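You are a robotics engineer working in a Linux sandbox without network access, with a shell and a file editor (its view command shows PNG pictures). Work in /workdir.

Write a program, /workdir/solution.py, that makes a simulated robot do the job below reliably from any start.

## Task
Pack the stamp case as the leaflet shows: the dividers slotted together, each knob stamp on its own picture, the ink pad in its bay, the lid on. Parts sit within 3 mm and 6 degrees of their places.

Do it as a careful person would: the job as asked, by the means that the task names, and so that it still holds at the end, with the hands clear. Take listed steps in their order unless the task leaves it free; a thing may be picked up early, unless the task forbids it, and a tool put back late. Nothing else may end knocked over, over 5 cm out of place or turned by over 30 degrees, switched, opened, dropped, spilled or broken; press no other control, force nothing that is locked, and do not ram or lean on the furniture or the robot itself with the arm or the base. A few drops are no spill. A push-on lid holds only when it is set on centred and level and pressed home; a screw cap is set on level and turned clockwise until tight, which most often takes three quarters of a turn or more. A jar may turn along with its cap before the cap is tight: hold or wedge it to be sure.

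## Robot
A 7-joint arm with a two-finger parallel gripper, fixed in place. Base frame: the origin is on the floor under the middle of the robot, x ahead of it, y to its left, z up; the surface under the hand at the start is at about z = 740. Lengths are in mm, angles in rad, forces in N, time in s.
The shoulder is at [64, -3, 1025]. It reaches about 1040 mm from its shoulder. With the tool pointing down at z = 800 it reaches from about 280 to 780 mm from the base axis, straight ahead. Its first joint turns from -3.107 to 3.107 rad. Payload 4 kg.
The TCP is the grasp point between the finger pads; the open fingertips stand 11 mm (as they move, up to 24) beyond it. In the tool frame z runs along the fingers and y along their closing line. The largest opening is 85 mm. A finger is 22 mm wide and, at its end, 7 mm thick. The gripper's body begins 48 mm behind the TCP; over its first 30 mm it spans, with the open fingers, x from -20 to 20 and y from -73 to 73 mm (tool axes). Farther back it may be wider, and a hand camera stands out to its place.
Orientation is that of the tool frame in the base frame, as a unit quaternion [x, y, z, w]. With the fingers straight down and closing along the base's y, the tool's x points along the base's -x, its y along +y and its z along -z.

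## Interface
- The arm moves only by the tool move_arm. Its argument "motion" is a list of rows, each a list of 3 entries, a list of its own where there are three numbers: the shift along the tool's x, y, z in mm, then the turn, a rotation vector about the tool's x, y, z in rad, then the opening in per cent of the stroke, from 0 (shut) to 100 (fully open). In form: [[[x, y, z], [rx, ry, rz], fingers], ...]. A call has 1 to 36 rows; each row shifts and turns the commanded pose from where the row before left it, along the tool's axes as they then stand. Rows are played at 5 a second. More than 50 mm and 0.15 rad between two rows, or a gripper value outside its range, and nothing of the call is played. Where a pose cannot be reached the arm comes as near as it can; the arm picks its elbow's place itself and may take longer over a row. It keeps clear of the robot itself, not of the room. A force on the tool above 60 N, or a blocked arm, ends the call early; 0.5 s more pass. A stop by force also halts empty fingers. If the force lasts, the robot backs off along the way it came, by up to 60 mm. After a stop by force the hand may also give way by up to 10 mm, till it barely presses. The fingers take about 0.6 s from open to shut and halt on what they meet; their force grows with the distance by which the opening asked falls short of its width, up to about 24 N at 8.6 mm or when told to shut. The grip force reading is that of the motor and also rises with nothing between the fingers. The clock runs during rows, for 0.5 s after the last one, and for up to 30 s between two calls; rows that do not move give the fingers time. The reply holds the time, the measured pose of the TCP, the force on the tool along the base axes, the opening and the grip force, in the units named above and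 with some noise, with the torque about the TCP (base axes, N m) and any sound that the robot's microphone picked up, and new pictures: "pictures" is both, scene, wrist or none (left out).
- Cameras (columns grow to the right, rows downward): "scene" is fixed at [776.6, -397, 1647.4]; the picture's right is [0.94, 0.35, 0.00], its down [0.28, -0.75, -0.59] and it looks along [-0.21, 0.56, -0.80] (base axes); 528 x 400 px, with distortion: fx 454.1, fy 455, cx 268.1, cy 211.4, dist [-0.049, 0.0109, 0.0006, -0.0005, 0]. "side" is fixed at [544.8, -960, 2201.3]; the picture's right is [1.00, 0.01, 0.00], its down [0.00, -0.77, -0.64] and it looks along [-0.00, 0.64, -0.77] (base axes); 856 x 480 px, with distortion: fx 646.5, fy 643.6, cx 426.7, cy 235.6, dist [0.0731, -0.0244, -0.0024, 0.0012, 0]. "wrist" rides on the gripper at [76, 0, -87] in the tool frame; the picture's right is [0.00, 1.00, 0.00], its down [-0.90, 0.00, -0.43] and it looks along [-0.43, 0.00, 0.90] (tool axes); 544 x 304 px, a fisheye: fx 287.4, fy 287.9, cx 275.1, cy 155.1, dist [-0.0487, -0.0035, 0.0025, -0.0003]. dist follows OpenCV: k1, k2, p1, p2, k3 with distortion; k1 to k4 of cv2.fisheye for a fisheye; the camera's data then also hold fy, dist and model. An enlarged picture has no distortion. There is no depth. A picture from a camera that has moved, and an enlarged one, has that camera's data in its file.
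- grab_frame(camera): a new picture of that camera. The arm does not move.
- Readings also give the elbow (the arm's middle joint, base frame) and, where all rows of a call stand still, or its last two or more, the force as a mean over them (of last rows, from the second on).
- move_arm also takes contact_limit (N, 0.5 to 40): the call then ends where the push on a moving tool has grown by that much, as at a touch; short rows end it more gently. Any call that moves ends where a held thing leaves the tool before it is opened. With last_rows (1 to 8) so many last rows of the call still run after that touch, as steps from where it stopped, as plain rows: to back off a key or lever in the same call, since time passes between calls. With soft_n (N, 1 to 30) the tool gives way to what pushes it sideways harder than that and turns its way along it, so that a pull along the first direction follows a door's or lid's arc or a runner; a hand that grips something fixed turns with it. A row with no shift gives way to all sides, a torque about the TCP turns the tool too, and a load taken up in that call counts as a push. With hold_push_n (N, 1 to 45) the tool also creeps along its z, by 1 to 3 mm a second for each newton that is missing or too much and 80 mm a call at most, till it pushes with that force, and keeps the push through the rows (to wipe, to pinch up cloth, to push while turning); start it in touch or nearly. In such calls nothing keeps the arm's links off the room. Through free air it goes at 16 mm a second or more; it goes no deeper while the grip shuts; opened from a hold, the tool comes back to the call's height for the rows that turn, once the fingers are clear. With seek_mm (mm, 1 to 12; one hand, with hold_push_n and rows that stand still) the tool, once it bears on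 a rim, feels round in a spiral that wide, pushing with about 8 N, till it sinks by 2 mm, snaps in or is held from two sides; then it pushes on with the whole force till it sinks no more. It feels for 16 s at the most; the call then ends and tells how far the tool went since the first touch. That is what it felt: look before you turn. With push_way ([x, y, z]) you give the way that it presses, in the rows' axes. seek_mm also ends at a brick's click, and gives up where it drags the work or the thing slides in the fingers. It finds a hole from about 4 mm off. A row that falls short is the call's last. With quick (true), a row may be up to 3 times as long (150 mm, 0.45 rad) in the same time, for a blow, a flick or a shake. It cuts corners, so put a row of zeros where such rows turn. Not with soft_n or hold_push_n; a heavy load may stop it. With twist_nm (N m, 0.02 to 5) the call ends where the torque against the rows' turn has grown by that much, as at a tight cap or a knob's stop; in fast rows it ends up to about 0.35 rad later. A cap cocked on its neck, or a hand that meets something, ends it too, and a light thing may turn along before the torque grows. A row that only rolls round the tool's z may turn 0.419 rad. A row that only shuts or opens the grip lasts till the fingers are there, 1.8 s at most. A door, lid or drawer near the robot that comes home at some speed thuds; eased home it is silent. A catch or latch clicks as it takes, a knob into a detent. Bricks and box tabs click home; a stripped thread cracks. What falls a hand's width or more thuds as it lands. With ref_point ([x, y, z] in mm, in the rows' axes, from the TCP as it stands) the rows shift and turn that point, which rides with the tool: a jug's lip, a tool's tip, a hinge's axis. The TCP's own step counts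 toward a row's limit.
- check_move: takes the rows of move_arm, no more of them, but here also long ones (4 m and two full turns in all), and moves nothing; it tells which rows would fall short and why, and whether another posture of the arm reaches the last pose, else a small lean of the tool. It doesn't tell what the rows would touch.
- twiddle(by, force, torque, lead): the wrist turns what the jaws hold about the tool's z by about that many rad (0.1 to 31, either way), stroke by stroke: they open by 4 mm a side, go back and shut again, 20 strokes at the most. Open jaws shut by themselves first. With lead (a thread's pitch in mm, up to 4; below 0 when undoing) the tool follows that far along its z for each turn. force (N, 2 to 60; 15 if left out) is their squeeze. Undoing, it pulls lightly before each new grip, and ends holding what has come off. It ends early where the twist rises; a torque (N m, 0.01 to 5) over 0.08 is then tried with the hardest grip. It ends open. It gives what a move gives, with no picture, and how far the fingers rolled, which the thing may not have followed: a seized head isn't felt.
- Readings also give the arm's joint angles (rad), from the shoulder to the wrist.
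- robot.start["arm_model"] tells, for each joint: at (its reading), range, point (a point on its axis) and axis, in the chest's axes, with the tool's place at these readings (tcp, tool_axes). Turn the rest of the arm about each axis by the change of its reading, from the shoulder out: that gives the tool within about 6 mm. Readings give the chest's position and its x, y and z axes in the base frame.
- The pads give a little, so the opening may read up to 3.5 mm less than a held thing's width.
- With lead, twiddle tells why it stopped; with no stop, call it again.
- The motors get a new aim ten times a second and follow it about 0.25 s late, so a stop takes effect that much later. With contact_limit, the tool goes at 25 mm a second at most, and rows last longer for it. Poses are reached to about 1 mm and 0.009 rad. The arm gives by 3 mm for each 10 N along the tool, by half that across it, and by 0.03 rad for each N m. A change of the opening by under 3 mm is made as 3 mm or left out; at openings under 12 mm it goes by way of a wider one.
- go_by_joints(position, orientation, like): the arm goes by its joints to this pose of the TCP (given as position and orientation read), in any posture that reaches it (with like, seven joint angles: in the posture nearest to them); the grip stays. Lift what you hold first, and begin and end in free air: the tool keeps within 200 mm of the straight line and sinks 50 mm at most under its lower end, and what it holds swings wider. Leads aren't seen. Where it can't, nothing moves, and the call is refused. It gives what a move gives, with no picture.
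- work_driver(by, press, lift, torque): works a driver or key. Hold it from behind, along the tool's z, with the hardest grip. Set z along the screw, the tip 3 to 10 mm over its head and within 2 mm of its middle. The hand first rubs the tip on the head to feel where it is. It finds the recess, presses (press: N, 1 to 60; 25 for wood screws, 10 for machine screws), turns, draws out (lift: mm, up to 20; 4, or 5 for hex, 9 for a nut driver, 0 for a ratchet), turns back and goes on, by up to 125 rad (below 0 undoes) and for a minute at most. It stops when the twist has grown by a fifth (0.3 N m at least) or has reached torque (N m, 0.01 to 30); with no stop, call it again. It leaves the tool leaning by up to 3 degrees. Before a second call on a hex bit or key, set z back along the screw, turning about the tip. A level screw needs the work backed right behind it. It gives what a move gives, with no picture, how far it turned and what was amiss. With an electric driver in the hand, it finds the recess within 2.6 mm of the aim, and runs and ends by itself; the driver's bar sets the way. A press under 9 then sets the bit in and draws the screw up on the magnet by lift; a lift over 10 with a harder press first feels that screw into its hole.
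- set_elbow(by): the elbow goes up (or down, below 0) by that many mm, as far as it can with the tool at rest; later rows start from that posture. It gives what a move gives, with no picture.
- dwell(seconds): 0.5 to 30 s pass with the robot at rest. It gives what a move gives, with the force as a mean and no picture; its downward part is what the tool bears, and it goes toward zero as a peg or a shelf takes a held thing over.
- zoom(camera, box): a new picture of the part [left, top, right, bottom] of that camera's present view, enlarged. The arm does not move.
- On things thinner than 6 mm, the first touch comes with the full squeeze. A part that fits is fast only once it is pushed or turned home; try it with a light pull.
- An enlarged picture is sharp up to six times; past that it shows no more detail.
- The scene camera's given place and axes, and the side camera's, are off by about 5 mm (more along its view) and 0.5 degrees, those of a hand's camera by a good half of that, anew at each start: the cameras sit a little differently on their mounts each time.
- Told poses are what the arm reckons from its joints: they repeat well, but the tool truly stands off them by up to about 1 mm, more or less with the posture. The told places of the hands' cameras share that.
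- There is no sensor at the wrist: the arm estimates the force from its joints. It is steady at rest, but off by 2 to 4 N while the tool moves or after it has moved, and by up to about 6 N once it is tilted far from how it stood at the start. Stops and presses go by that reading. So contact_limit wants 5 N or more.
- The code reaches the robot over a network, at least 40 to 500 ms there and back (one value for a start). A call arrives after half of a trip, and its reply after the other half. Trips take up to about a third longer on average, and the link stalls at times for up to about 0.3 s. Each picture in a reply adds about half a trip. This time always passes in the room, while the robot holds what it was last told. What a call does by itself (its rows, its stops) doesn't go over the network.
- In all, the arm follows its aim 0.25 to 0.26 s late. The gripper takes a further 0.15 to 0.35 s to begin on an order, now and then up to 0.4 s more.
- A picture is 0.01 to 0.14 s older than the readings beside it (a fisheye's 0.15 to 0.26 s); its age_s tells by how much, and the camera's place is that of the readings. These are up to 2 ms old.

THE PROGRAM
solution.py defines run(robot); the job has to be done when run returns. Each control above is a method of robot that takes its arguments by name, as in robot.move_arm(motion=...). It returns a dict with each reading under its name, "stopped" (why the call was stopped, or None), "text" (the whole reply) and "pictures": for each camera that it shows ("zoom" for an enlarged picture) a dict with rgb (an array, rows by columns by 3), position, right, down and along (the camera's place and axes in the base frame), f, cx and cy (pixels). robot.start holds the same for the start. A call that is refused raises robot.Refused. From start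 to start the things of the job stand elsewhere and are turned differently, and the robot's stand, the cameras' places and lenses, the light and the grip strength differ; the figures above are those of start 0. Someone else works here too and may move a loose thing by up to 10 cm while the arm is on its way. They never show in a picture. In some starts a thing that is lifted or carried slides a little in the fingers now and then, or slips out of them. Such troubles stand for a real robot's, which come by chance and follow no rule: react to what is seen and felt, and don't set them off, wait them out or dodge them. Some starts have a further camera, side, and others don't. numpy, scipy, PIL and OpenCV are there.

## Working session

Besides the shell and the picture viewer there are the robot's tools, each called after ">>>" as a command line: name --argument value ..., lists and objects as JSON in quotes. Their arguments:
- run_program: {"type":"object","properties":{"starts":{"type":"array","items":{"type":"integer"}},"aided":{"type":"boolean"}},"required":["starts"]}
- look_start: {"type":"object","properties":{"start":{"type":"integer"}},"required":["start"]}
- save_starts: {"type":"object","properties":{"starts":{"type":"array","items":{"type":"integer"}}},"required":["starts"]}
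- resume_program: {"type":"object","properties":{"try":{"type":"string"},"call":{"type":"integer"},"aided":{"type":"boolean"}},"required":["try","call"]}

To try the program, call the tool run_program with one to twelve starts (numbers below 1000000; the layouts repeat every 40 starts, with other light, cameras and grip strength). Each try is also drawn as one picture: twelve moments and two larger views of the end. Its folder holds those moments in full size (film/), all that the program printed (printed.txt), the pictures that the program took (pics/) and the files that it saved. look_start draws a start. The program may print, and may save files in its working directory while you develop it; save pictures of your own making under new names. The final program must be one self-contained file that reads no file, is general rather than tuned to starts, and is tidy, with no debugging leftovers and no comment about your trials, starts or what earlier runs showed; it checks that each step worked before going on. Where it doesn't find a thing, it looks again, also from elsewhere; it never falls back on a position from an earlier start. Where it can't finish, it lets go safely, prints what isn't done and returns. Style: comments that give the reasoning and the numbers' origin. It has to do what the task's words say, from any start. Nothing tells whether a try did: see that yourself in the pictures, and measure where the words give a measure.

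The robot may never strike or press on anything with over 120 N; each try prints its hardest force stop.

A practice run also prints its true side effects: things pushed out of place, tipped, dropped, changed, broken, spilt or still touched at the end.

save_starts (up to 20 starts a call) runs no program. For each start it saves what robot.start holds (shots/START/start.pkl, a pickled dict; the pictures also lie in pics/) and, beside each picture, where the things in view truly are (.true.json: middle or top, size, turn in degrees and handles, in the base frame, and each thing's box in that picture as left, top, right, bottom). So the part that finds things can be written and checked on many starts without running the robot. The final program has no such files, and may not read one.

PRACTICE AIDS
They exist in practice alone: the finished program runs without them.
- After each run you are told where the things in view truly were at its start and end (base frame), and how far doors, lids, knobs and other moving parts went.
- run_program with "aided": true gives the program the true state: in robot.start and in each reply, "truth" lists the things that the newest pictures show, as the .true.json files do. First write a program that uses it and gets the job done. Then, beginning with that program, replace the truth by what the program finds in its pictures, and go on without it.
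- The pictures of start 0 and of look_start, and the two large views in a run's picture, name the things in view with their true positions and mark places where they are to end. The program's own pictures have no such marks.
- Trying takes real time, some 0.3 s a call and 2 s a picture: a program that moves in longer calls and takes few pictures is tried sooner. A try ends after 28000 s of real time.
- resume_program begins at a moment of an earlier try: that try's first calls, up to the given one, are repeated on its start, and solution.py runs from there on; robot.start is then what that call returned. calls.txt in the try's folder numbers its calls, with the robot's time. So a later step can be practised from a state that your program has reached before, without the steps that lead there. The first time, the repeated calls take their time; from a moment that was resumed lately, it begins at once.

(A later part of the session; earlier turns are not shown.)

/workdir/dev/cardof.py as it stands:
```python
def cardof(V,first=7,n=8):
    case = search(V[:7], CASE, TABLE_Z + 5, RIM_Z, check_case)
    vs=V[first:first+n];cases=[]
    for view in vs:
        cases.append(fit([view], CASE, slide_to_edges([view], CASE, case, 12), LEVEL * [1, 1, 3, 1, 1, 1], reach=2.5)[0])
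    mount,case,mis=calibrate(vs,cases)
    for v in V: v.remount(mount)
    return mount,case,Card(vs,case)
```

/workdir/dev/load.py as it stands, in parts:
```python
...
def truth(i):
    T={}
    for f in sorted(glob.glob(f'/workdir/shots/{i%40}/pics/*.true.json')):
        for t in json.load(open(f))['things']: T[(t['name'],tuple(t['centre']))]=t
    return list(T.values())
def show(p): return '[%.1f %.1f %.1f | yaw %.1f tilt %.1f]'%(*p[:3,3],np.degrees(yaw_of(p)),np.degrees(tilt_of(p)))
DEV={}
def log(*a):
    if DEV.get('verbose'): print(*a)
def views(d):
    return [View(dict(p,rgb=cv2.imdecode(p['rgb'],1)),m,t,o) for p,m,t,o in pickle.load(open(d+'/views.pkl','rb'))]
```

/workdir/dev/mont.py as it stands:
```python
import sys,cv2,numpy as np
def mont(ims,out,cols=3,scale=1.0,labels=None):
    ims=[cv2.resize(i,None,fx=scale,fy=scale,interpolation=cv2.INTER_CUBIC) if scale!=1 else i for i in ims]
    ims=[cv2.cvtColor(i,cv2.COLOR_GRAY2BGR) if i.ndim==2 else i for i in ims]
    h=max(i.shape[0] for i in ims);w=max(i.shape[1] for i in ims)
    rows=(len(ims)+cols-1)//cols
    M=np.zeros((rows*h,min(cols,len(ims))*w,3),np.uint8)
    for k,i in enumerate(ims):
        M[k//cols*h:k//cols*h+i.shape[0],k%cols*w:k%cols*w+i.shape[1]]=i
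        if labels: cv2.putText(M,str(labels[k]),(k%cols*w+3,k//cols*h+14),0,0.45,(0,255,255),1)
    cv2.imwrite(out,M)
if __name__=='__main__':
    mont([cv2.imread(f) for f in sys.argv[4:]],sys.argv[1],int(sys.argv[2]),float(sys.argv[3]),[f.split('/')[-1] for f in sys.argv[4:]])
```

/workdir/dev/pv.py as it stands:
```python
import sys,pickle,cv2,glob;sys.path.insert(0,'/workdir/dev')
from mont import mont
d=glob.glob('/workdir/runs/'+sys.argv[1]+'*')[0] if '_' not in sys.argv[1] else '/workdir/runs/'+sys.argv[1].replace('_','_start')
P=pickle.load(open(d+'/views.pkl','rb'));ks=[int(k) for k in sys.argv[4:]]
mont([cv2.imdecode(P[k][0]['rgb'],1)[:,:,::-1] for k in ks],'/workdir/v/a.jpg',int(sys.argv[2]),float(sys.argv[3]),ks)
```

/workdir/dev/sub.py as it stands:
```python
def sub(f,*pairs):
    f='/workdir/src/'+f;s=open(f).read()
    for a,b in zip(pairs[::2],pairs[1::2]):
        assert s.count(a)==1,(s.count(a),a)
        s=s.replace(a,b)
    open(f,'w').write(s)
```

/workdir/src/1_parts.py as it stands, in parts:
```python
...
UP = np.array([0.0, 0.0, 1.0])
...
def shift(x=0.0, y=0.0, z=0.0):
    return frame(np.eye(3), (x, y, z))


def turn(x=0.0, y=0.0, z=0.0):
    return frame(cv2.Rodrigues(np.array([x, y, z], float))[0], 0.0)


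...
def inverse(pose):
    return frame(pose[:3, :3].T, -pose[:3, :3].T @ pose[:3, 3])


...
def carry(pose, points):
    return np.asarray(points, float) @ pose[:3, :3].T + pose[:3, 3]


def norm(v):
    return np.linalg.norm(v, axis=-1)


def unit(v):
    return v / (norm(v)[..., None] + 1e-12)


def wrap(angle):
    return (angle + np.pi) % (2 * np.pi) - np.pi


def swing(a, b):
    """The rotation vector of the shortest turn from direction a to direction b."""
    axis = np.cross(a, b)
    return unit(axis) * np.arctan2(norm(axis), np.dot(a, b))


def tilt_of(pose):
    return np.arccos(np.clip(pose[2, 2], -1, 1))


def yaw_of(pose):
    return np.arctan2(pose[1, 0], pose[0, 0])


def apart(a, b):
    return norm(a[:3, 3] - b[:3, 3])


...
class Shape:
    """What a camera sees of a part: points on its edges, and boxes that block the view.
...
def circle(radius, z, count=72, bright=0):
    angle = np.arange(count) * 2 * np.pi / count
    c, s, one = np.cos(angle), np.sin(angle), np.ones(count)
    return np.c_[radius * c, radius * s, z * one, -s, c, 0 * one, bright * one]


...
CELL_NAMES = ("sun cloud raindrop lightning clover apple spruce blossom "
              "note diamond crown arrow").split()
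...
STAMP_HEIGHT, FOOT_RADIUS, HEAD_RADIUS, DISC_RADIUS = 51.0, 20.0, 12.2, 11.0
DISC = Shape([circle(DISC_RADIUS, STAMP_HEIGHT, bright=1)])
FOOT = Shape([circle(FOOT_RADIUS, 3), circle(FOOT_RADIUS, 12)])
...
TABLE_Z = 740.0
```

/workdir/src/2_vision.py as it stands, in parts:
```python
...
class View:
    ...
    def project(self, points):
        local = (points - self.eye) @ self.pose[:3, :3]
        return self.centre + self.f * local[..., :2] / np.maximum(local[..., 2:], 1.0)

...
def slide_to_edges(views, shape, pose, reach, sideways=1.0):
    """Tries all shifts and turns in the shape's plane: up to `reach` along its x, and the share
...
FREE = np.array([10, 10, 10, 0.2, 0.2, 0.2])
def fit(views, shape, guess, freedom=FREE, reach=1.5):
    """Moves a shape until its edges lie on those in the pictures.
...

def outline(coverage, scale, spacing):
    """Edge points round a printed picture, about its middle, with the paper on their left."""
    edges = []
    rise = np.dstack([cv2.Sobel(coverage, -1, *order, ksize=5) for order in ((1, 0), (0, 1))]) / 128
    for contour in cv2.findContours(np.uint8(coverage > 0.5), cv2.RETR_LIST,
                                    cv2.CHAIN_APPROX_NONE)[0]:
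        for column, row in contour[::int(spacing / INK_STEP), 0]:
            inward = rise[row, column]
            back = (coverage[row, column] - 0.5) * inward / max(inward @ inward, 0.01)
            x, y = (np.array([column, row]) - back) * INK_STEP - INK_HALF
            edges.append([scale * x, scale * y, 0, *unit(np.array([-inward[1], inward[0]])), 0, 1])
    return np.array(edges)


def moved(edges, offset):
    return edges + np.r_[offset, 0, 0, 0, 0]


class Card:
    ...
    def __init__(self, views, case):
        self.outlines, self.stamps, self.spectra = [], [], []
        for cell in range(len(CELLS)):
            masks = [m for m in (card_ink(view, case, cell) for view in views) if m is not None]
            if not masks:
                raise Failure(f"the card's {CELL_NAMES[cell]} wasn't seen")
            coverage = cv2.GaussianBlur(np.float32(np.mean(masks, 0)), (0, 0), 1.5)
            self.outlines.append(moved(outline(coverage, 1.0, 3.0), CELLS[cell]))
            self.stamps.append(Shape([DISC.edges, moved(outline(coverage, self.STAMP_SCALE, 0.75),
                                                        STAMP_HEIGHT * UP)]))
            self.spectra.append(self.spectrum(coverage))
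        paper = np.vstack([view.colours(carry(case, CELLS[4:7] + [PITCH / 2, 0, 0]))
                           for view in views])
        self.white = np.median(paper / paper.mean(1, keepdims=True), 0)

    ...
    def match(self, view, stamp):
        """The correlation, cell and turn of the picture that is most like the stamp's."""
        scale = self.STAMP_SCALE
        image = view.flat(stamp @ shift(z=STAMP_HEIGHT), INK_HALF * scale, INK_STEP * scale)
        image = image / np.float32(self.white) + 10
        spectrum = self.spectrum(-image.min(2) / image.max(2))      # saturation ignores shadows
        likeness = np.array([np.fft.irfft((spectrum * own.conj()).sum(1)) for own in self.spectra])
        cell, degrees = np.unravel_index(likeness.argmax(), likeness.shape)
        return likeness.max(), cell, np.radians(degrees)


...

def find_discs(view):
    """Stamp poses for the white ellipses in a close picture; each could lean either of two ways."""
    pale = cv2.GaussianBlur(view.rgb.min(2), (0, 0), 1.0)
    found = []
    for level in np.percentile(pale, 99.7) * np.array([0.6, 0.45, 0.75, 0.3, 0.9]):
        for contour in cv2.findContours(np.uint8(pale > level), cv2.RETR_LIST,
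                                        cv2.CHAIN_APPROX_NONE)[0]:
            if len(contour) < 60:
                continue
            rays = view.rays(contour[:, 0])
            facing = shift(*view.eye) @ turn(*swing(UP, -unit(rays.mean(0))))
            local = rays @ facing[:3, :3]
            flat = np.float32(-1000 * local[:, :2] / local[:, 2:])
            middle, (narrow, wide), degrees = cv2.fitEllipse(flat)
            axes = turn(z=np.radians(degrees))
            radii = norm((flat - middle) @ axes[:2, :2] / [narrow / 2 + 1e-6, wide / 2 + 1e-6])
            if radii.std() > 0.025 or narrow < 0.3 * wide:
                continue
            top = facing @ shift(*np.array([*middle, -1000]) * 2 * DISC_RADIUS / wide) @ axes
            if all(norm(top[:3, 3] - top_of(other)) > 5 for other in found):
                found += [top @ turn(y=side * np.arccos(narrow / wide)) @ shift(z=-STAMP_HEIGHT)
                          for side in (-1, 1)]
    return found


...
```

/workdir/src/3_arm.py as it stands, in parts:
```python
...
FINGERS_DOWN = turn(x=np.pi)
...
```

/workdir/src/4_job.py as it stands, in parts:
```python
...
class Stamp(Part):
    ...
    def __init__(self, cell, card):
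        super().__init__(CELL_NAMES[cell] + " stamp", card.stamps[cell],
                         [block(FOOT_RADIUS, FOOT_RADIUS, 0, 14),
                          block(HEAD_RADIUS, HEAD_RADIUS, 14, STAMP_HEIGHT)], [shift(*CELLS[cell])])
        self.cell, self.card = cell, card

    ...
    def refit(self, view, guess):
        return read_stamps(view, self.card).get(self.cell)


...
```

View /workdir/v/a.jpg

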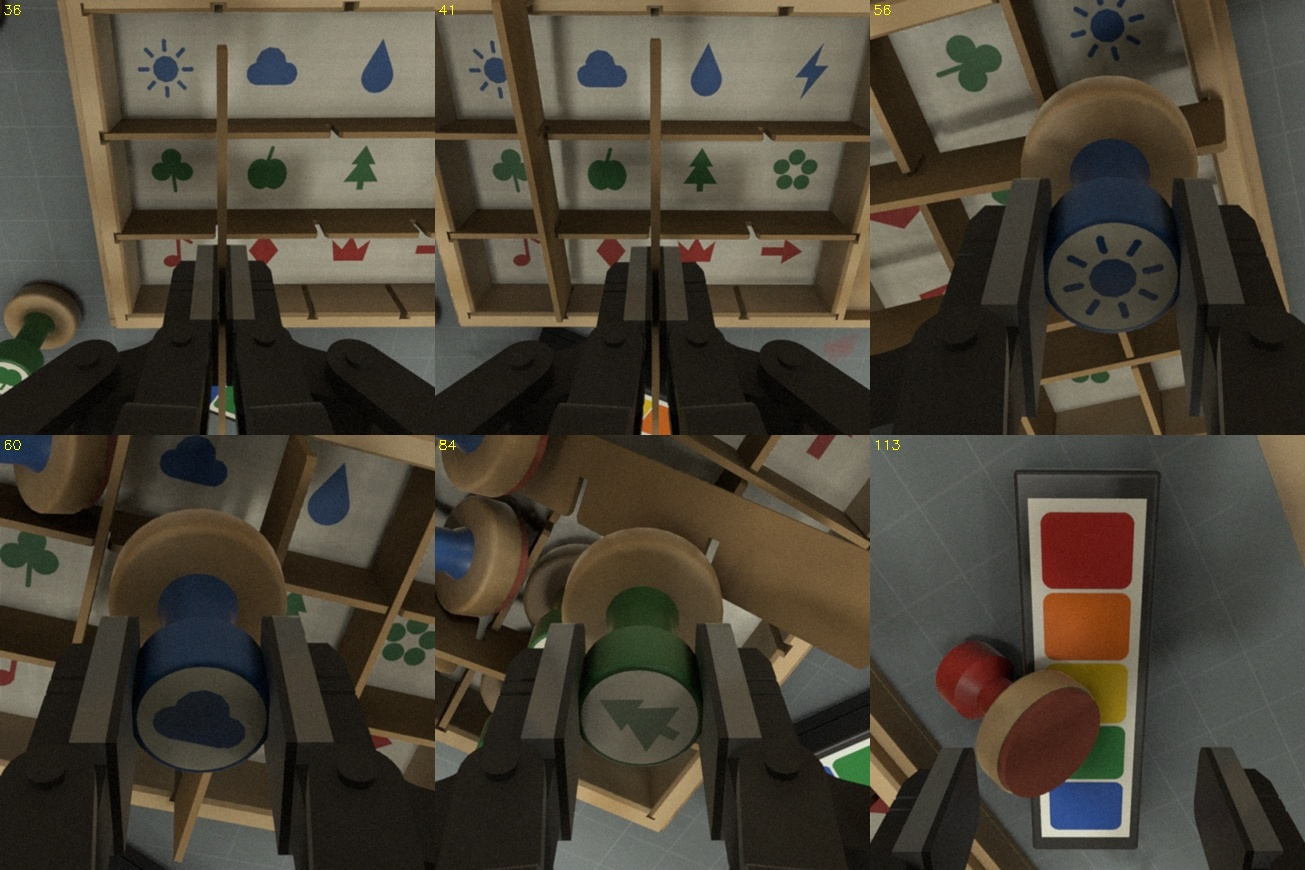

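```bash
cd /workdir && python3 - <<'E'
import sys,re;sys.path.insert(0,'dev')
from sub import sub
s=open('src/2_vision.py').read()
a=s.index('def find_discs(')
s=s[:a]+'''def paleness(image, white):
    """1 for white or grey and near 0 for a strong colour, in light and in shadow alike."""
    image = image / np.float32(white) + 5
    return image.min(-1) / image.max(-1)


def top_of(stamp):
    return carry(stamp, STAMP_HEIGHT * UP)


def find_discs(view, white):
    """Stamp poses for the white ellipses in a close picture; each could lean either of two ways."""
    image = cv2.GaussianBlur(view.rgb, (0, 0), 1.3)
    pale, bright = paleness(image, white), image.min(2) / np.percentile(image.min(2), 99.7)
    found = []
    for mask in [level > least for level in (pale, bright) for least in (.65, .75, .55, .85, .4)]:
        for contour in cv2.findContours(np.uint8(mask), cv2.RETR_LIST, cv2.CHAIN_APPROX_NONE)[0]:
            if len(contour) < 60:
                continue
            rays = view.rays(contour[:, 0])
            facing = shift(*view.eye) @ turn(*swing(UP, -unit(rays.mean(0))))
            local = rays @ facing[:3, :3]
            flat = np.float32(-1000 * local[:, :2] / local[:, 2:])
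            middle, (narrow, wide), degrees = cv2.fitEllipse(flat)
            axes = turn(z=np.radians(degrees))
            radii = norm((flat - middle) @ axes[:2, :2] / [narrow / 2 + 1e-6, wide / 2 + 1e-6])
            if not radii.std() < 0.025 or narrow <= 0.3 * wide:
                continue
            top = facing @ shift(*np.array([*middle, -1000]) * 2 * DISC_RADIUS / wide) @ axes
            if top[2, 3] > TABLE_Z and all(norm(top[:3, 3] - top_of(other)) > 5 for other in found):
                found += [top @ turn(y=side * np.arccos(narrow / wide)) @ shift(z=-STAMP_HEIGHT)
                          for side in (-1, 1)]
    return found


def fit_top(view, shape, stamp, freedom=FREE, reach=0.6):
    """Fits a stamp by its disc. It is turned about the disc, so that a tilt doesn't shift it."""
    lowered = Shape([moved(shape.edges, -STAMP_HEIGHT * UP)])
    top, share = fit([view], lowered, stamp @ shift(z=STAMP_HEIGHT), freedom, reach)
    return top @ shift(z=-STAMP_HEIGHT), share


def read_stamps(view, card, guesses=()):
    """The stamps whose pictures can be read in a close picture, as {cell: pose}."""
    found = {}
    for pose in find_discs(view, card.white) + [slide_to_edges([view], DISC, guess, 4)
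                                                for guess in guesses]:
        pose, share = fit_top(view, DISC, pose)
        likeness, cell, angle = card.match(view, pose)
        if share < 0.6 or likeness < 0.8:
            continue
        # Of the two ways that an ellipse may lean, the right one has the foot's rim under it.
        footed = fit_top(view, FOOT, pose, np.array([.1, .1, .1, .05, .05, .001]), reach=2.0)[1]
        merit, pose = likeness + share + footed, pose @ turn(z=angle)
        log('      disc', CELL_NAMES[cell], np.round([likeness, share, footed], 2), show(pose))  #DEV
        if merit > found.get(cell, (0, None))[0]:
            found[cell] = merit, pose
    return {cell: pose for cell, (_, pose) in found.items()}
'''
open('src/2_vision.py','w').write(s)
sub('2_vision.py','''            self.stamps.append(Shape([DISC.edges, moved(outline(coverage, self.STAMP_SCALE, 0.75),
                                                        STAMP_HEIGHT * UP)]))
''','','self.outlines, self.stamps, self.spectra = [], [], []','self.outlines, self.spectra = [], []',
'outline(coverage, 1.0, 3.0)','outline(coverage)','def outline(coverage, scale, spacing):','def outline(coverage, spacing=3.0):','[scale * x, scale * y, 0,','[x, y, 0,',
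'''        image = image / np.float32(self.white) + 10
        spectrum = self.spectrum(-image.min(2) / image.max(2))      # saturation ignores shadows
''','''        spectrum = self.spectrum(-paleness(image, self.white))
''')
sub('4_job.py','card.stamps[cell],','DISC,','read_stamps(view, self.card).get','read_stamps(view, self.card, [guess]).get')
E
cat > /tmp/a.py <<'E'
exec(open('/workdir/dev/load.py').read());exec(open('/workdir/dev/cardof.py').read())
for d,i,ks in (('runs/010_start3',3,range(15,31)),('runs/016_start0',0,range(50,111))):
    V=views(d)
    mount,case,card=cardof(V)
    T={t['name'].split()[0]:t for t in truth(i)}
    t0=time.time()
    for k in ks:
        out=[]
        for c,p in read_stamps(V[k],card).items():
            t=T.get(CELL_NAMES[c]);h=inverse(V[k].tool)@p
            if norm(h[:3,3])<60: out.append(('HAND',CELL_NAMES[c],h[:3,3],h[:2,2]*57.3,round(np.degrees(wrap(yaw_of(p)-yaw_of(case))),1),round(card.match(V[k],p)[0],2)))
            elif t: out.append((CELL_NAMES[c],carry(p,[0,0,25.5])-t['centre'],round(np.degrees(wrap(yaw_of(p)-np.radians(t['yaw']))),1),round(np.degrees(tilt_of(p)),1),round(card.match(V[k],p)[0],2)))
            else: out.append(CELL_NAMES[c:c+1])
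        print(k,*[x for o in out for x in o])
    print((time.time()-t0)/len(ks))
E
python3 /tmp/a.py
```

```text
15 sun [0.18 0.55 1.05] 90.8 15.0 0.96
16 sun [0.18 0.73 1.19] 179.9 15.0 0.98
17 clover [1.81 1.52 4.31] 1.4 5.5 0.91
18 clover [-0.2   0.38  0.94] 0.5 0.1 0.99
19 note [-0.05  0.97  1.37] -0.6 15.3 0.99
20 note [-0.01  0.68  1.09] -0.8 15.4 0.98
21 raindrop [0.12 0.73 1.52] 0.0 0.1 1.0
22 raindrop [0.19 0.77 1.24] 0.2 0.2 1.0
23 crown
24 crown
25 diamond [0.4  0.91 1.33] 0.2 0.2 1.0
26 diamond [0.25 0.64 1.25] 0.3 0.2 1.0
27 lightning [-0.22  0.59  1.08] -0.9 0.2 0.97
28 lightning [-0.14  0.58  1.19] -1.1 0.1 0.96
29 apple [0.06 0.6  1.06] -0.1 0.0 0.99
30 apple [-11.51   2.77   4.08] -1.8 28.8 0.98
0.18609169125556946
50 cloud [ 0.98 -0.37  2.11] -0.1 0.1 0.99
51 lightning [1.43 0.43 2.52] 0.3 0.1 0.97
52 raindrop [1.63 0.41 2.1 ] -0.8 0.1 0.99
53 sun [1.28 0.71 1.84] 0.9 0.0 0.94
54 sun [0.68 0.68 2.12] 45.3 0.1 0.94
55 sun [0.44 1.51 3.39] -88.3 3.3 0.94
56
57 diamond [2.25 0.68 3.46] -0.1 3.2 0.98 lightning [ 188.5  -121.51    4.63] -138.1 34.3 0.8 sun [414.37 -39.78  11.35] 75.0 56.2 0.84
58 cloud [ 0.92 -0.32  1.97] -0.3 0.2 0.99
59 cloud [ 0.51 -0.3   2.41] -0.1 0.1 0.98
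60
61 cloud [ 178.19 -109.31    9.55] -85.6 55.2 0.97
62 raindrop [1.35 0.33 1.87] -0.6 0.1 0.99
63 raindrop [ 1.42 -0.09  2.18] 0.1 0.2 0.98
64 cloud [ 178.51 -110.32   11.42] -84.9 56.0 0.98
65 cloud [ 178.42 -109.94   10.66] -85.6 55.1 0.93
66 lightning [1.31 0.42 2.09] -0.3 0.2 0.97
67 lightning [1.1  0.11 2.48] -0.1 0.2 0.93
68
69 lightning [ 327.61 -239.46   12.61] 89.7 52.5 0.9 cloud [ 178.87 -110.32   11.11] -84.5 56.2 0.96 raindrop [373.29 -77.86  15.1 ] 18.4 55.1 0.97
70 apple [1.85 0.1  2.07] -0.0 0.2 0.99
71 spruce [1.73 0.22 1.8 ] -0.2 0.1 0.99
72 blossom [1.16 0.28 1.93] 0.0 0.1 0.98
73 clover [ 1.11 -0.41  2.11] 0.4 0.3 0.98
74 clover [1.67 2.69 6.12] 2.2 5.9 0.93
75 clover [ 1.23 -0.54  2.19] 0.4 0.2 0.97
76
77 clover [  79.81 -204.8    20.73] 7.9 36.3 0.9 diamond [ 1.66 -1.02  2.96] 179.9 0.6 0.96
78 apple [1.31 0.09 1.64] -0.5 0.1 1.0
79 apple [1.35 0.   2.05] -0.5 0.2 0.99
80
81 apple [150.33 -23.3    8.87] 161.3 1.0 0.94 diamond [0.9  1.17 0.72] 178.9 1.2 0.95
82 spruce [1.76 0.56 2.05] -0.1 0.0 0.99
83 spruce [ 1.65 -0.1   1.98] -0.7 0.2 0.97
84
85
86 spruce [278.89 -78.14  35.64] 19.3 0.2 0.99
87 blossom [1.12 0.42 1.98] 71.7 0.2 0.95
88 blossom [0.65 0.59 2.26] -72.5 0.1 0.93
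89 apple [149.61 -24.26   7.03] 161.1 0.3 0.99 HAND blossom [ 2.27  1.7  58.09] [-0.36 -1.92] 72.0 0.91
90 apple [149.68 -24.18   7.66] 162.2 1.9 0.92 clover [  76.19 -202.3     8.17] 38.3 0.4 0.89 spruce [ 308.45 -119.19   35.54] 18.8 1.4 0.95
91 diamond [ 2.79  0.79 10.28] 178.4 2.6 0.91
92 crown
93 note [1.56 0.53 2.08] 0.4 0.1 0.98
94 note [1.34 0.2  2.14] -0.5 0.1 0.97
95 note [-0.4   1.75  4.57] 2.0 3.2 0.91
96 HAND note [ 0.72  0.32 56.36] [-0.17 -0.17] -0.1 0.97
97 clover [  78.65 -197.66   10.41] 37.7 8.0 0.96
98 diamond [ 1.41 -0.48  2.26] -0.2 0.3 0.99
99 diamond [ 1.05 -0.53  2.21] -0.5 0.2 0.99
100 HAND diamond [-0.73 -0.59 56.61] [-0.12  0.66] -179.0 0.98
101 apple [149.66 -23.69   7.97] 160.9 0.7 0.98 raindrop [ 362.02 -123.52   36.2 ] 75.7 0.2 1.0 clover [  78.14 -197.22    8.95] 37.8 8.2 0.96 blossom [ 270.37 -190.81   10.4 ] 87.0 58.8 0.95
102 apple [150.02 -23.66   8.83] 160.9 1.7 0.95 blossom [ 270.56 -191.15   11.73] -113.4 58.4 0.92 raindrop [ 362.1  -123.84   36.67] 75.3 0.1 0.99
103 crown
104 crown
105 blossom [ 269.99 -190.8    10.18] -55.3 58.5 0.93
106 spruce [ 307.84 -118.28   36.13] 19.7 0.2 0.96 raindrop [ 361.63 -122.82   36.  ] 74.7 0.5 0.99 apple [148.97 -24.91   9.16] 161.5 3.2 0.97
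107 arrow
108 arrow
109 arrow
110 HAND arrow [ 1.21  0.17 55.83] [ 0.25 -0.32] 1.0 0.93 blossom [ 272.08 -191.04   10.68] 86.9 58.7 0.96 crown
0.18634196187629073
```

```bash
cd /workdir && cat > /tmp/a.py <<'E'
exec(open('/workdir/dev/load.py').read());exec(open('/workdir/dev/cardof.py').read())
V=views('runs/016_start0')
mount,case,card=cardof(V);print(card.white)
ims=[]
for k in (56,60,76):
    image = cv2.GaussianBlur(V[k].rgb, (0, 0), 1.3)
    pale, bright = paleness(image, card.white), image.min(2) / np.percentile(image.min(2), 99.7)
    sl=np.s_[220:450,160:400]
    ims+=[np.uint8(np.clip(V[k].rgb[sl][:,:,::-1]*2.5,0,255)),np.uint8(pale[sl]*255),np.uint8(np.clip(bright[sl],0,1)*255)]
    print(np.int_(image[290:420:6,270]).T,pale[290:420:6,270])
mont(ims,'v/a.jpg',3,1.3)
E
python3 /tmp/a.py
```

```text
[1.06 1.03 0.9 ]
[[88 84 82 79 74 73 64 48 69 70 68 68 69 70 71 71 57 54 76 72 45 46]
 [83 80 78 75 71 70 62 48 68 67 66 63 65 65 67 69 58 54 72 69 44 34]
 [68 65 64 61 59 57 54 46 55 55 55 52 53 54 55 56 53 51 60 58 43 19]] [0.92 0.92 0.93 0.93 0.95 0.93 1.   0.88 0.94 0.93 0.95 0.92 0.93 0.92 0.92 0.93 0.93 0.91 0.93 0.96 0.9  0.54]
[[30 71 71 68 66 64 24 22 22 21 22 22 20 24 19 21 21 61 76 79 80 60]
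 [36 66 67 65 62 60 29 27 24 25 26 26 23 28 25 26 26 58 73 76 79 61]
 [40 53 53 51 49 49 33 33 31 32 31 33 30 34 32 34 34 52 61 63 65 57]] [0.68 0.89 0.89 0.89 0.9  0.92 0.68 0.63 0.65 0.62 0.64 0.63 0.63 0.65 0.57 0.58 0.58 0.98 0.95 0.95 0.96 0.9 ]
[[28 92 93 92 91 55 54 53 52 50 53 55 51 85 76 65 76 90 91 91 88 79]
 [45 89 87 87 88 60 59 58 58 56 58 60 56 81 75 67 77 86 87 86 85 77]
 [24 73 73 72 73 45 44 43 42 42 44 45 42 67 61 52 61 71 72 72 70 63]] [0.66 0.94 0.93 0.94 0.95 0.87 0.87 0.85 0.85 0.87 0.89 0.87 0.88 0.94 0.93 0.89 0.91 0.94 0.94 0.94 0.94 0.93]
```

View /workdir/v/a.jpg

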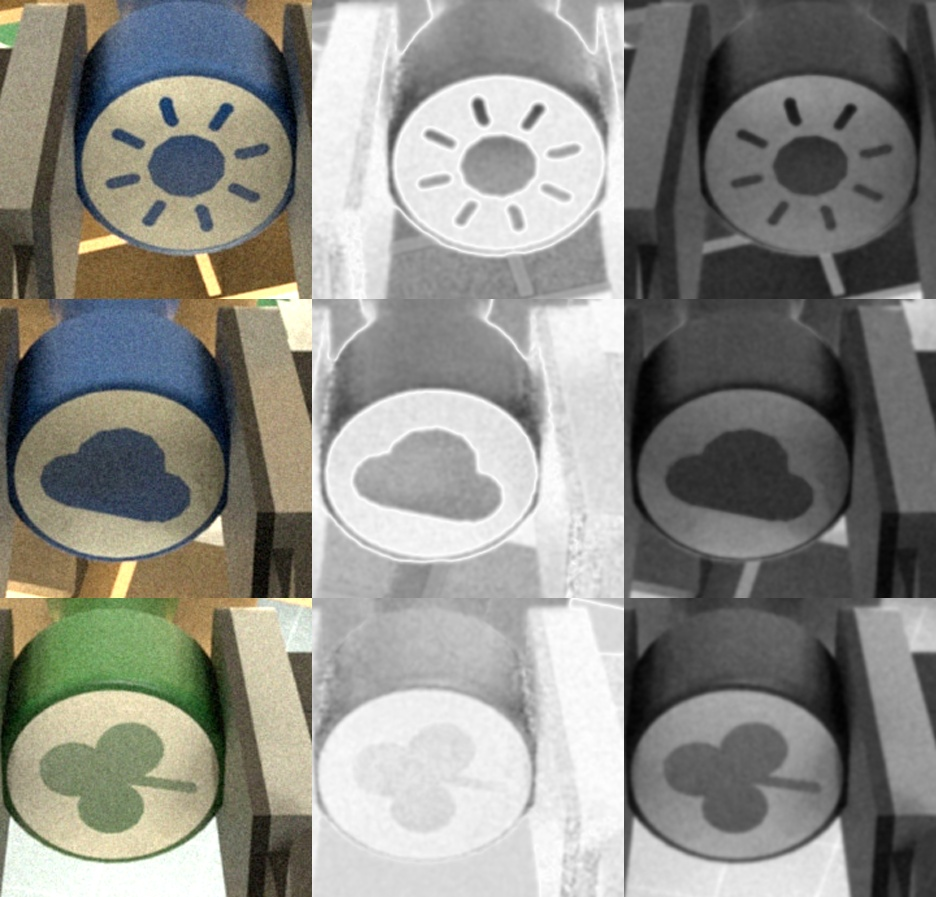

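```bash
cd /workdir && python3 - <<'E'
import sys,re;sys.path.insert(0,'dev')
from sub import sub
sub('2_vision.py','''    image = cv2.GaussianBlur(view.rgb, (0, 0), 1.3)
    pale, bright = paleness(image, white), image.min(2) / np.percentile(image.min(2), 99.7)
    found = []
    for mask in [level > least for level in (pale, bright) for least in (.65, .75, .55, .85, .4)]:
''','''    image = cv2.GaussianBlur(view.rgb, (0, 0), 1.2).min(2)
    # Between the fingers a disc is dim, but it is always brighter than the ring round it.
    nearby, brightest = ndimage.maximum_filter(image, 7), np.percentile(image, 99.7)
    found = []
    for mask in ([image > share * nearby for share in (0.7, 0.8, 0.88)]
                 + [image > share * brightest for share in (0.6, 0.4)]):
''','def find_discs(view, white):','def find_discs(view):',
'''    for pose in find_discs(view, card.white) + [slide_to_edges([view], DISC, guess, 4)
                                                for guess in guesses]:
        pose, share = fit_top(view, DISC, pose)
''','''    for pose in find_discs(view) + [slide_to_edges([view], DISC, guess, 4) for guess in guesses]:
        for reach in (1.2, 0.5):
            pose, share = fit_top(view, DISC, pose, reach=reach)
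''','''        spectrum = self.spectrum(-paleness(image, self.white))
''','''        # Glare takes the ink's colour away and shadows fake its darkness, so both count.
        spectrum = 0.6 * self.spectrum(-paleness(image, self.white)) + 0.4 * self.spectrum(-image.min(2))
''')
E
cat > /tmp/st.py <<'E'
exec(open('/workdir/dev/load.py').read());exec(open('/workdir/dev/cardof.py').read())
for d,i,ks in (('runs/010_start3',3,range(15,31)),('runs/016_start0',0,range(50,111))):
    V=views(d)
    mount,case,card=cardof(V)
    T={t['name'].split()[0]:t for t in truth(i)}
    t0=time.time()
    for k in ks:
        out=[]
        for c,p in read_stamps(V[k],card).items():
            t=T.get(CELL_NAMES[c]);h=inverse(V[k].tool)@p
            if norm(h[:3,3])<62: out.append(('HAND',CELL_NAMES[c],h[:3,3],h[:2,2]*57.3,round(np.degrees(wrap(yaw_of(p)-yaw_of(case))),1),round(card.match(V[k],p)[0],2),'\n'))
            elif t and norm(carry(p,[0,0,25.5])-t['centre'])<30: out.append((CELL_NAMES[c],round(np.degrees(wrap(yaw_of(p)-np.radians(t['yaw']))),1),round(np.degrees(tilt_of(p)),1),round(card.match(V[k],p)[0],2)))
            else: out.append(CELL_NAMES[c:c+1])
        print(k,*[x for o in out for x in o],end=' | ')
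    print((time.time()-t0)/len(ks))
E
python3 /tmp/st.py
```

```text
15 sun 90.8 14.9 0.96 | 16 sun -180.0 15.0 0.97 | 17 clover -0.1 0.1 0.94 | 18 clover -0.2 0.1 0.99 | 19 note -1.1 15.3 0.98 | 20 note -1.2 15.4 0.97 | 21 raindrop 0.1 0.1 0.99 | 22 raindrop 0.7 0.2 1.0 diamond | 23 crown | 24 crown | 25 diamond 0.4 0.1 0.99 | 26 diamond -0.2 0.2 0.99 | 27 lightning -0.2 0.2 0.94 | 28 lightning -0.9 0.1 0.95 | 29 apple 0.4 0.0 0.98 | 30 apple 0.7 0.2 0.98 | 0.2347913384437561
50 cloud -0.7 0.1 0.99 | 51 lightning 0.4 0.0 0.94 | 52 raindrop 0.1 0.1 0.99 | 53 sun 0.2 0.1 0.93 | 54 sun 45.0 0.1 0.94 | 55 sun 0.5 0.2 0.84 | 56 | 57 sun diamond 0.0 1.6 0.98 | 58 cloud -0.2 0.1 0.99 | 59 cloud 0.1 0.1 0.95 | 60 HAND cloud [ 0.38 -0.72 55.14] [-0.13  1.02] -0.8 0.92 
 | 61 cloud | 62 raindrop -0.5 0.0 0.99 | 63 raindrop 0.2 0.2 0.98 | 64 cloud HAND raindrop [-0.16  0.58 54.86] [ 0.48 -0.74] -1.7 0.87 
 | 65 cloud raindrop | 66 lightning -0.2 0.1 0.97 | 67 lightning 0.0 0.2 0.93 | 68 HAND lightning [ 0.56  0.45 56.08] [-0.17 -0.3 ] -1.3 0.84 
 | 69 lightning cloud raindrop | 70 apple -0.7 0.2 0.99 | 71 spruce 0.0 0.1 0.99 | 72 blossom -0.1 0.1 0.98 | 73 clover 0.3 0.1 0.96 cloud | 74 clover 0.2 0.1 0.97 | 75 clover 0.5 0.2 0.97 | 76 HAND clover [ 0.47 -0.34 55.34] [-0.19  0.05] 0.2 0.89 
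 | 77 diamond 179.6 0.9 0.97 | 78 apple -0.4 0.1 0.99 | 79 apple -0.3 0.2 0.99 | 80 HAND apple [ 0.32 -0.23 55.71] [-0.55  0.63] -1.6 0.9 
 | 81 diamond 177.8 2.3 0.95 apple crown | 82 spruce -0.3 0.0 0.99 | 83 spruce -0.1 0.2 0.97 | 84 HAND spruce [-0.27  0.87 55.43] [ 0.15 -0.98] -0.8 0.81 
 | 85 HAND spruce [-0.42  0.76 55.61] [ 0.23 -0.9 ] -0.5 0.84 
 lightning | 86 spruce | 87 blossom 71.9 0.1 0.94 | 88 blossom -71.7 0.1 0.91 | 89 apple HAND blossom [ 2.27  1.7  58.09] [-0.36 -1.92] 71.7 0.9 
 | 90 clover apple spruce | 91 diamond 180.0 0.1 0.99 | 92 crown | 93 note -0.2 0.1 0.97 | 94 note 0.0 0.1 0.96 | 95 note -0.3 0.2 0.93 | 96 HAND note [ 0.74  0.33 56.34] [-0.18 -0.17] 0.1 0.92 
 | 97 clover | 98 diamond 0.2 0.3 0.98 | 99 diamond 0.4 0.3 0.99 | 100 HAND diamond [-0.73 -0.59 56.61] [-0.12  0.66] 1.0 0.96 
 | 101 clover apple blossom raindrop HAND diamond [-0.22 -0.64 56.56] [-0.49  0.71] -179.1 0.96 
 | 102 apple blossom raindrop | 103 crown | 104 crown | 105 blossom HAND crown [-0.14 -0.08 55.48] [0.08 0.16] -1.6 0.93 
 | 106 spruce raindrop apple crown | 107 arrow | 108 arrow | 109 arrow | 110 HAND arrow [ 1.21  0.16 55.84] [ 0.25 -0.31] 1.4 0.85 
 blossom crown | 0.23185183962837594
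```

```bash
cd /workdir && cat > /tmp/a.py <<'E'
exec(open('/workdir/dev/load.py').read());exec(open('/workdir/dev/cardof.py').read())
V=views('runs/016_start0')
mount,case,card=cardof(V)
for k in (50,58,59,63,67,75,79,83,99,60,64,68,76,80,84,89,96,100,110):
    c,p=min(read_stamps(V[k],card).items(),key=lambda cp:norm(V[k].project(top_of(cp[1]))-272))
    ref=np.eye(4) if apart(p,V[k].tool)>62 else V[k].tool@FINGERS_DOWN
    ax=(V[k].tool@FINGERS_DOWN)[:3,:2]
    o=[np.round((p[:3,2]-ref[:3,2])@ax*57.3,1)]
    for F in (FOOT,Shape([circle(20,2)]),Shape([circle(20,3)]),Shape([circle(20,4)])):
        q,s=fit_top(V[k], F, p, np.array([.01, .01, .01, .05, .05, .001]), reach=2.0)
        o+=[np.round((q[:3,2]-ref[:3,2])@ax*57.3,1),round(s,2)]
    print(k,*o)
E
python3 /tmp/a.py; python3 dev/pv.py 016_0 3 0.8 88 89 96
```

```text
50 [-0.1  0. ] [ 0.2 -0.1] 0.74 [0.2 0. ] 0.56 [ 0.1 -0.1] 0.61 [ 0.  -0.1] 0.64
58 [-0.1 -0. ] [ 0.1 -0.2] 0.73 [ 0.2 -0.2] 0.65 [ 0.1 -0.2] 0.6 [ 0.  -0.2] 0.67
59 [0.1 0. ] [0.5 0.1] 0.67 [0.9 0.1] 0.65 [0.6 0.1] 0.6 [0.2 0.1] 0.67
63 [-0.  -0.2] [ 0.4 -0.2] 0.66 [ 0.8 -0.2] 0.57 [ 0.5 -0.2] 0.58 [ 0.1 -0.3] 0.6
67 [ 0.  -0.2] [ 0.4 -0.2] 0.72 [ 0.7 -0.2] 0.61 [ 0.4 -0.2] 0.67 [ 0.1 -0.2] 0.68
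75 [ 0.  -0.2] [ 0.4 -0.2] 0.72 [ 0.8 -0.2] 0.65 [ 0.4 -0.2] 0.62 [ 0.  -0.2] 0.61
79 [0.1 0.1] [0.5 0. ] 0.74 [0.9 0. ] 0.64 [0.6 0. ] 0.62 [0.2 0. ] 0.65
83 [ 0.1 -0.2] [ 0.4 -0.2] 0.69 [ 0.8 -0.1] 0.58 [ 0.5 -0.1] 0.58 [ 0.1 -0.1] 0.61
99 [ 0.1 -0.2] [ 0.3 -0.2] 0.68 [ 0.7 -0.2] 0.54 [ 0.4 -0.2] 0.57 [-0.  -0.2] 0.64
60 [-0.1 -1. ] [ 0.3 -1. ] 0.69 [ 0.8 -1. ] 0.75 [ 0.3 -1.1] 0.7 [-0.2 -1. ] 0.79
64 [0.5 0.7] [1.  0.7] 0.65 [1.6 0.7] 0.77 [1.1 0.7] 0.79 [0.6 0.7] 0.79
68 [-0.2  0.3] [0.3 0.2] 0.78 [0.8 0.1] 0.83 [0.3 0.2] 0.78 [-0.2  0.3] 0.78
76 [-0.2 -0.1] [0.1 0. ] 0.7 [0.7 0.1] 0.77 [0.2 0.1] 0.83 [-0.3  0. ] 0.81
80 [-0.6 -0.6] [ 0.  -0.5] 0.76 [ 0.6 -0.6] 0.79 [ 0.1 -0.5] 0.82 [-0.4 -0.5] 0.85
84 [0.2 1. ] [0.5 0.9] 0.64 [1. 1.] 0.76 [0.6 0.9] 0.82 [0.1 0.9] 0.82
89 [-0.4  1.9] [0.  1.8] 0.72 [0.6 1.8] 0.66 [0.2 1.8] 0.65 [-0.1  1.8] 0.75
96 [-0.2  0.2] [0.3 0.2] 0.81 [0.7 0.2] 0.83 [0.2 0.2] 0.83 [-0.2  0.2] 0.76
100 [-0.1 -0.7] [ 0.3 -0.8] 0.67 [ 0.8 -0.7] 0.76 [ 0.4 -0.8] 0.82 [-0.1 -0.8] 0.77
110 [0.3 0.3] [0.8 0.4] 0.72 [1.2 0.3] 0.75 [0.8 0.4] 0.78 [0.3 0.4] 0.71
```

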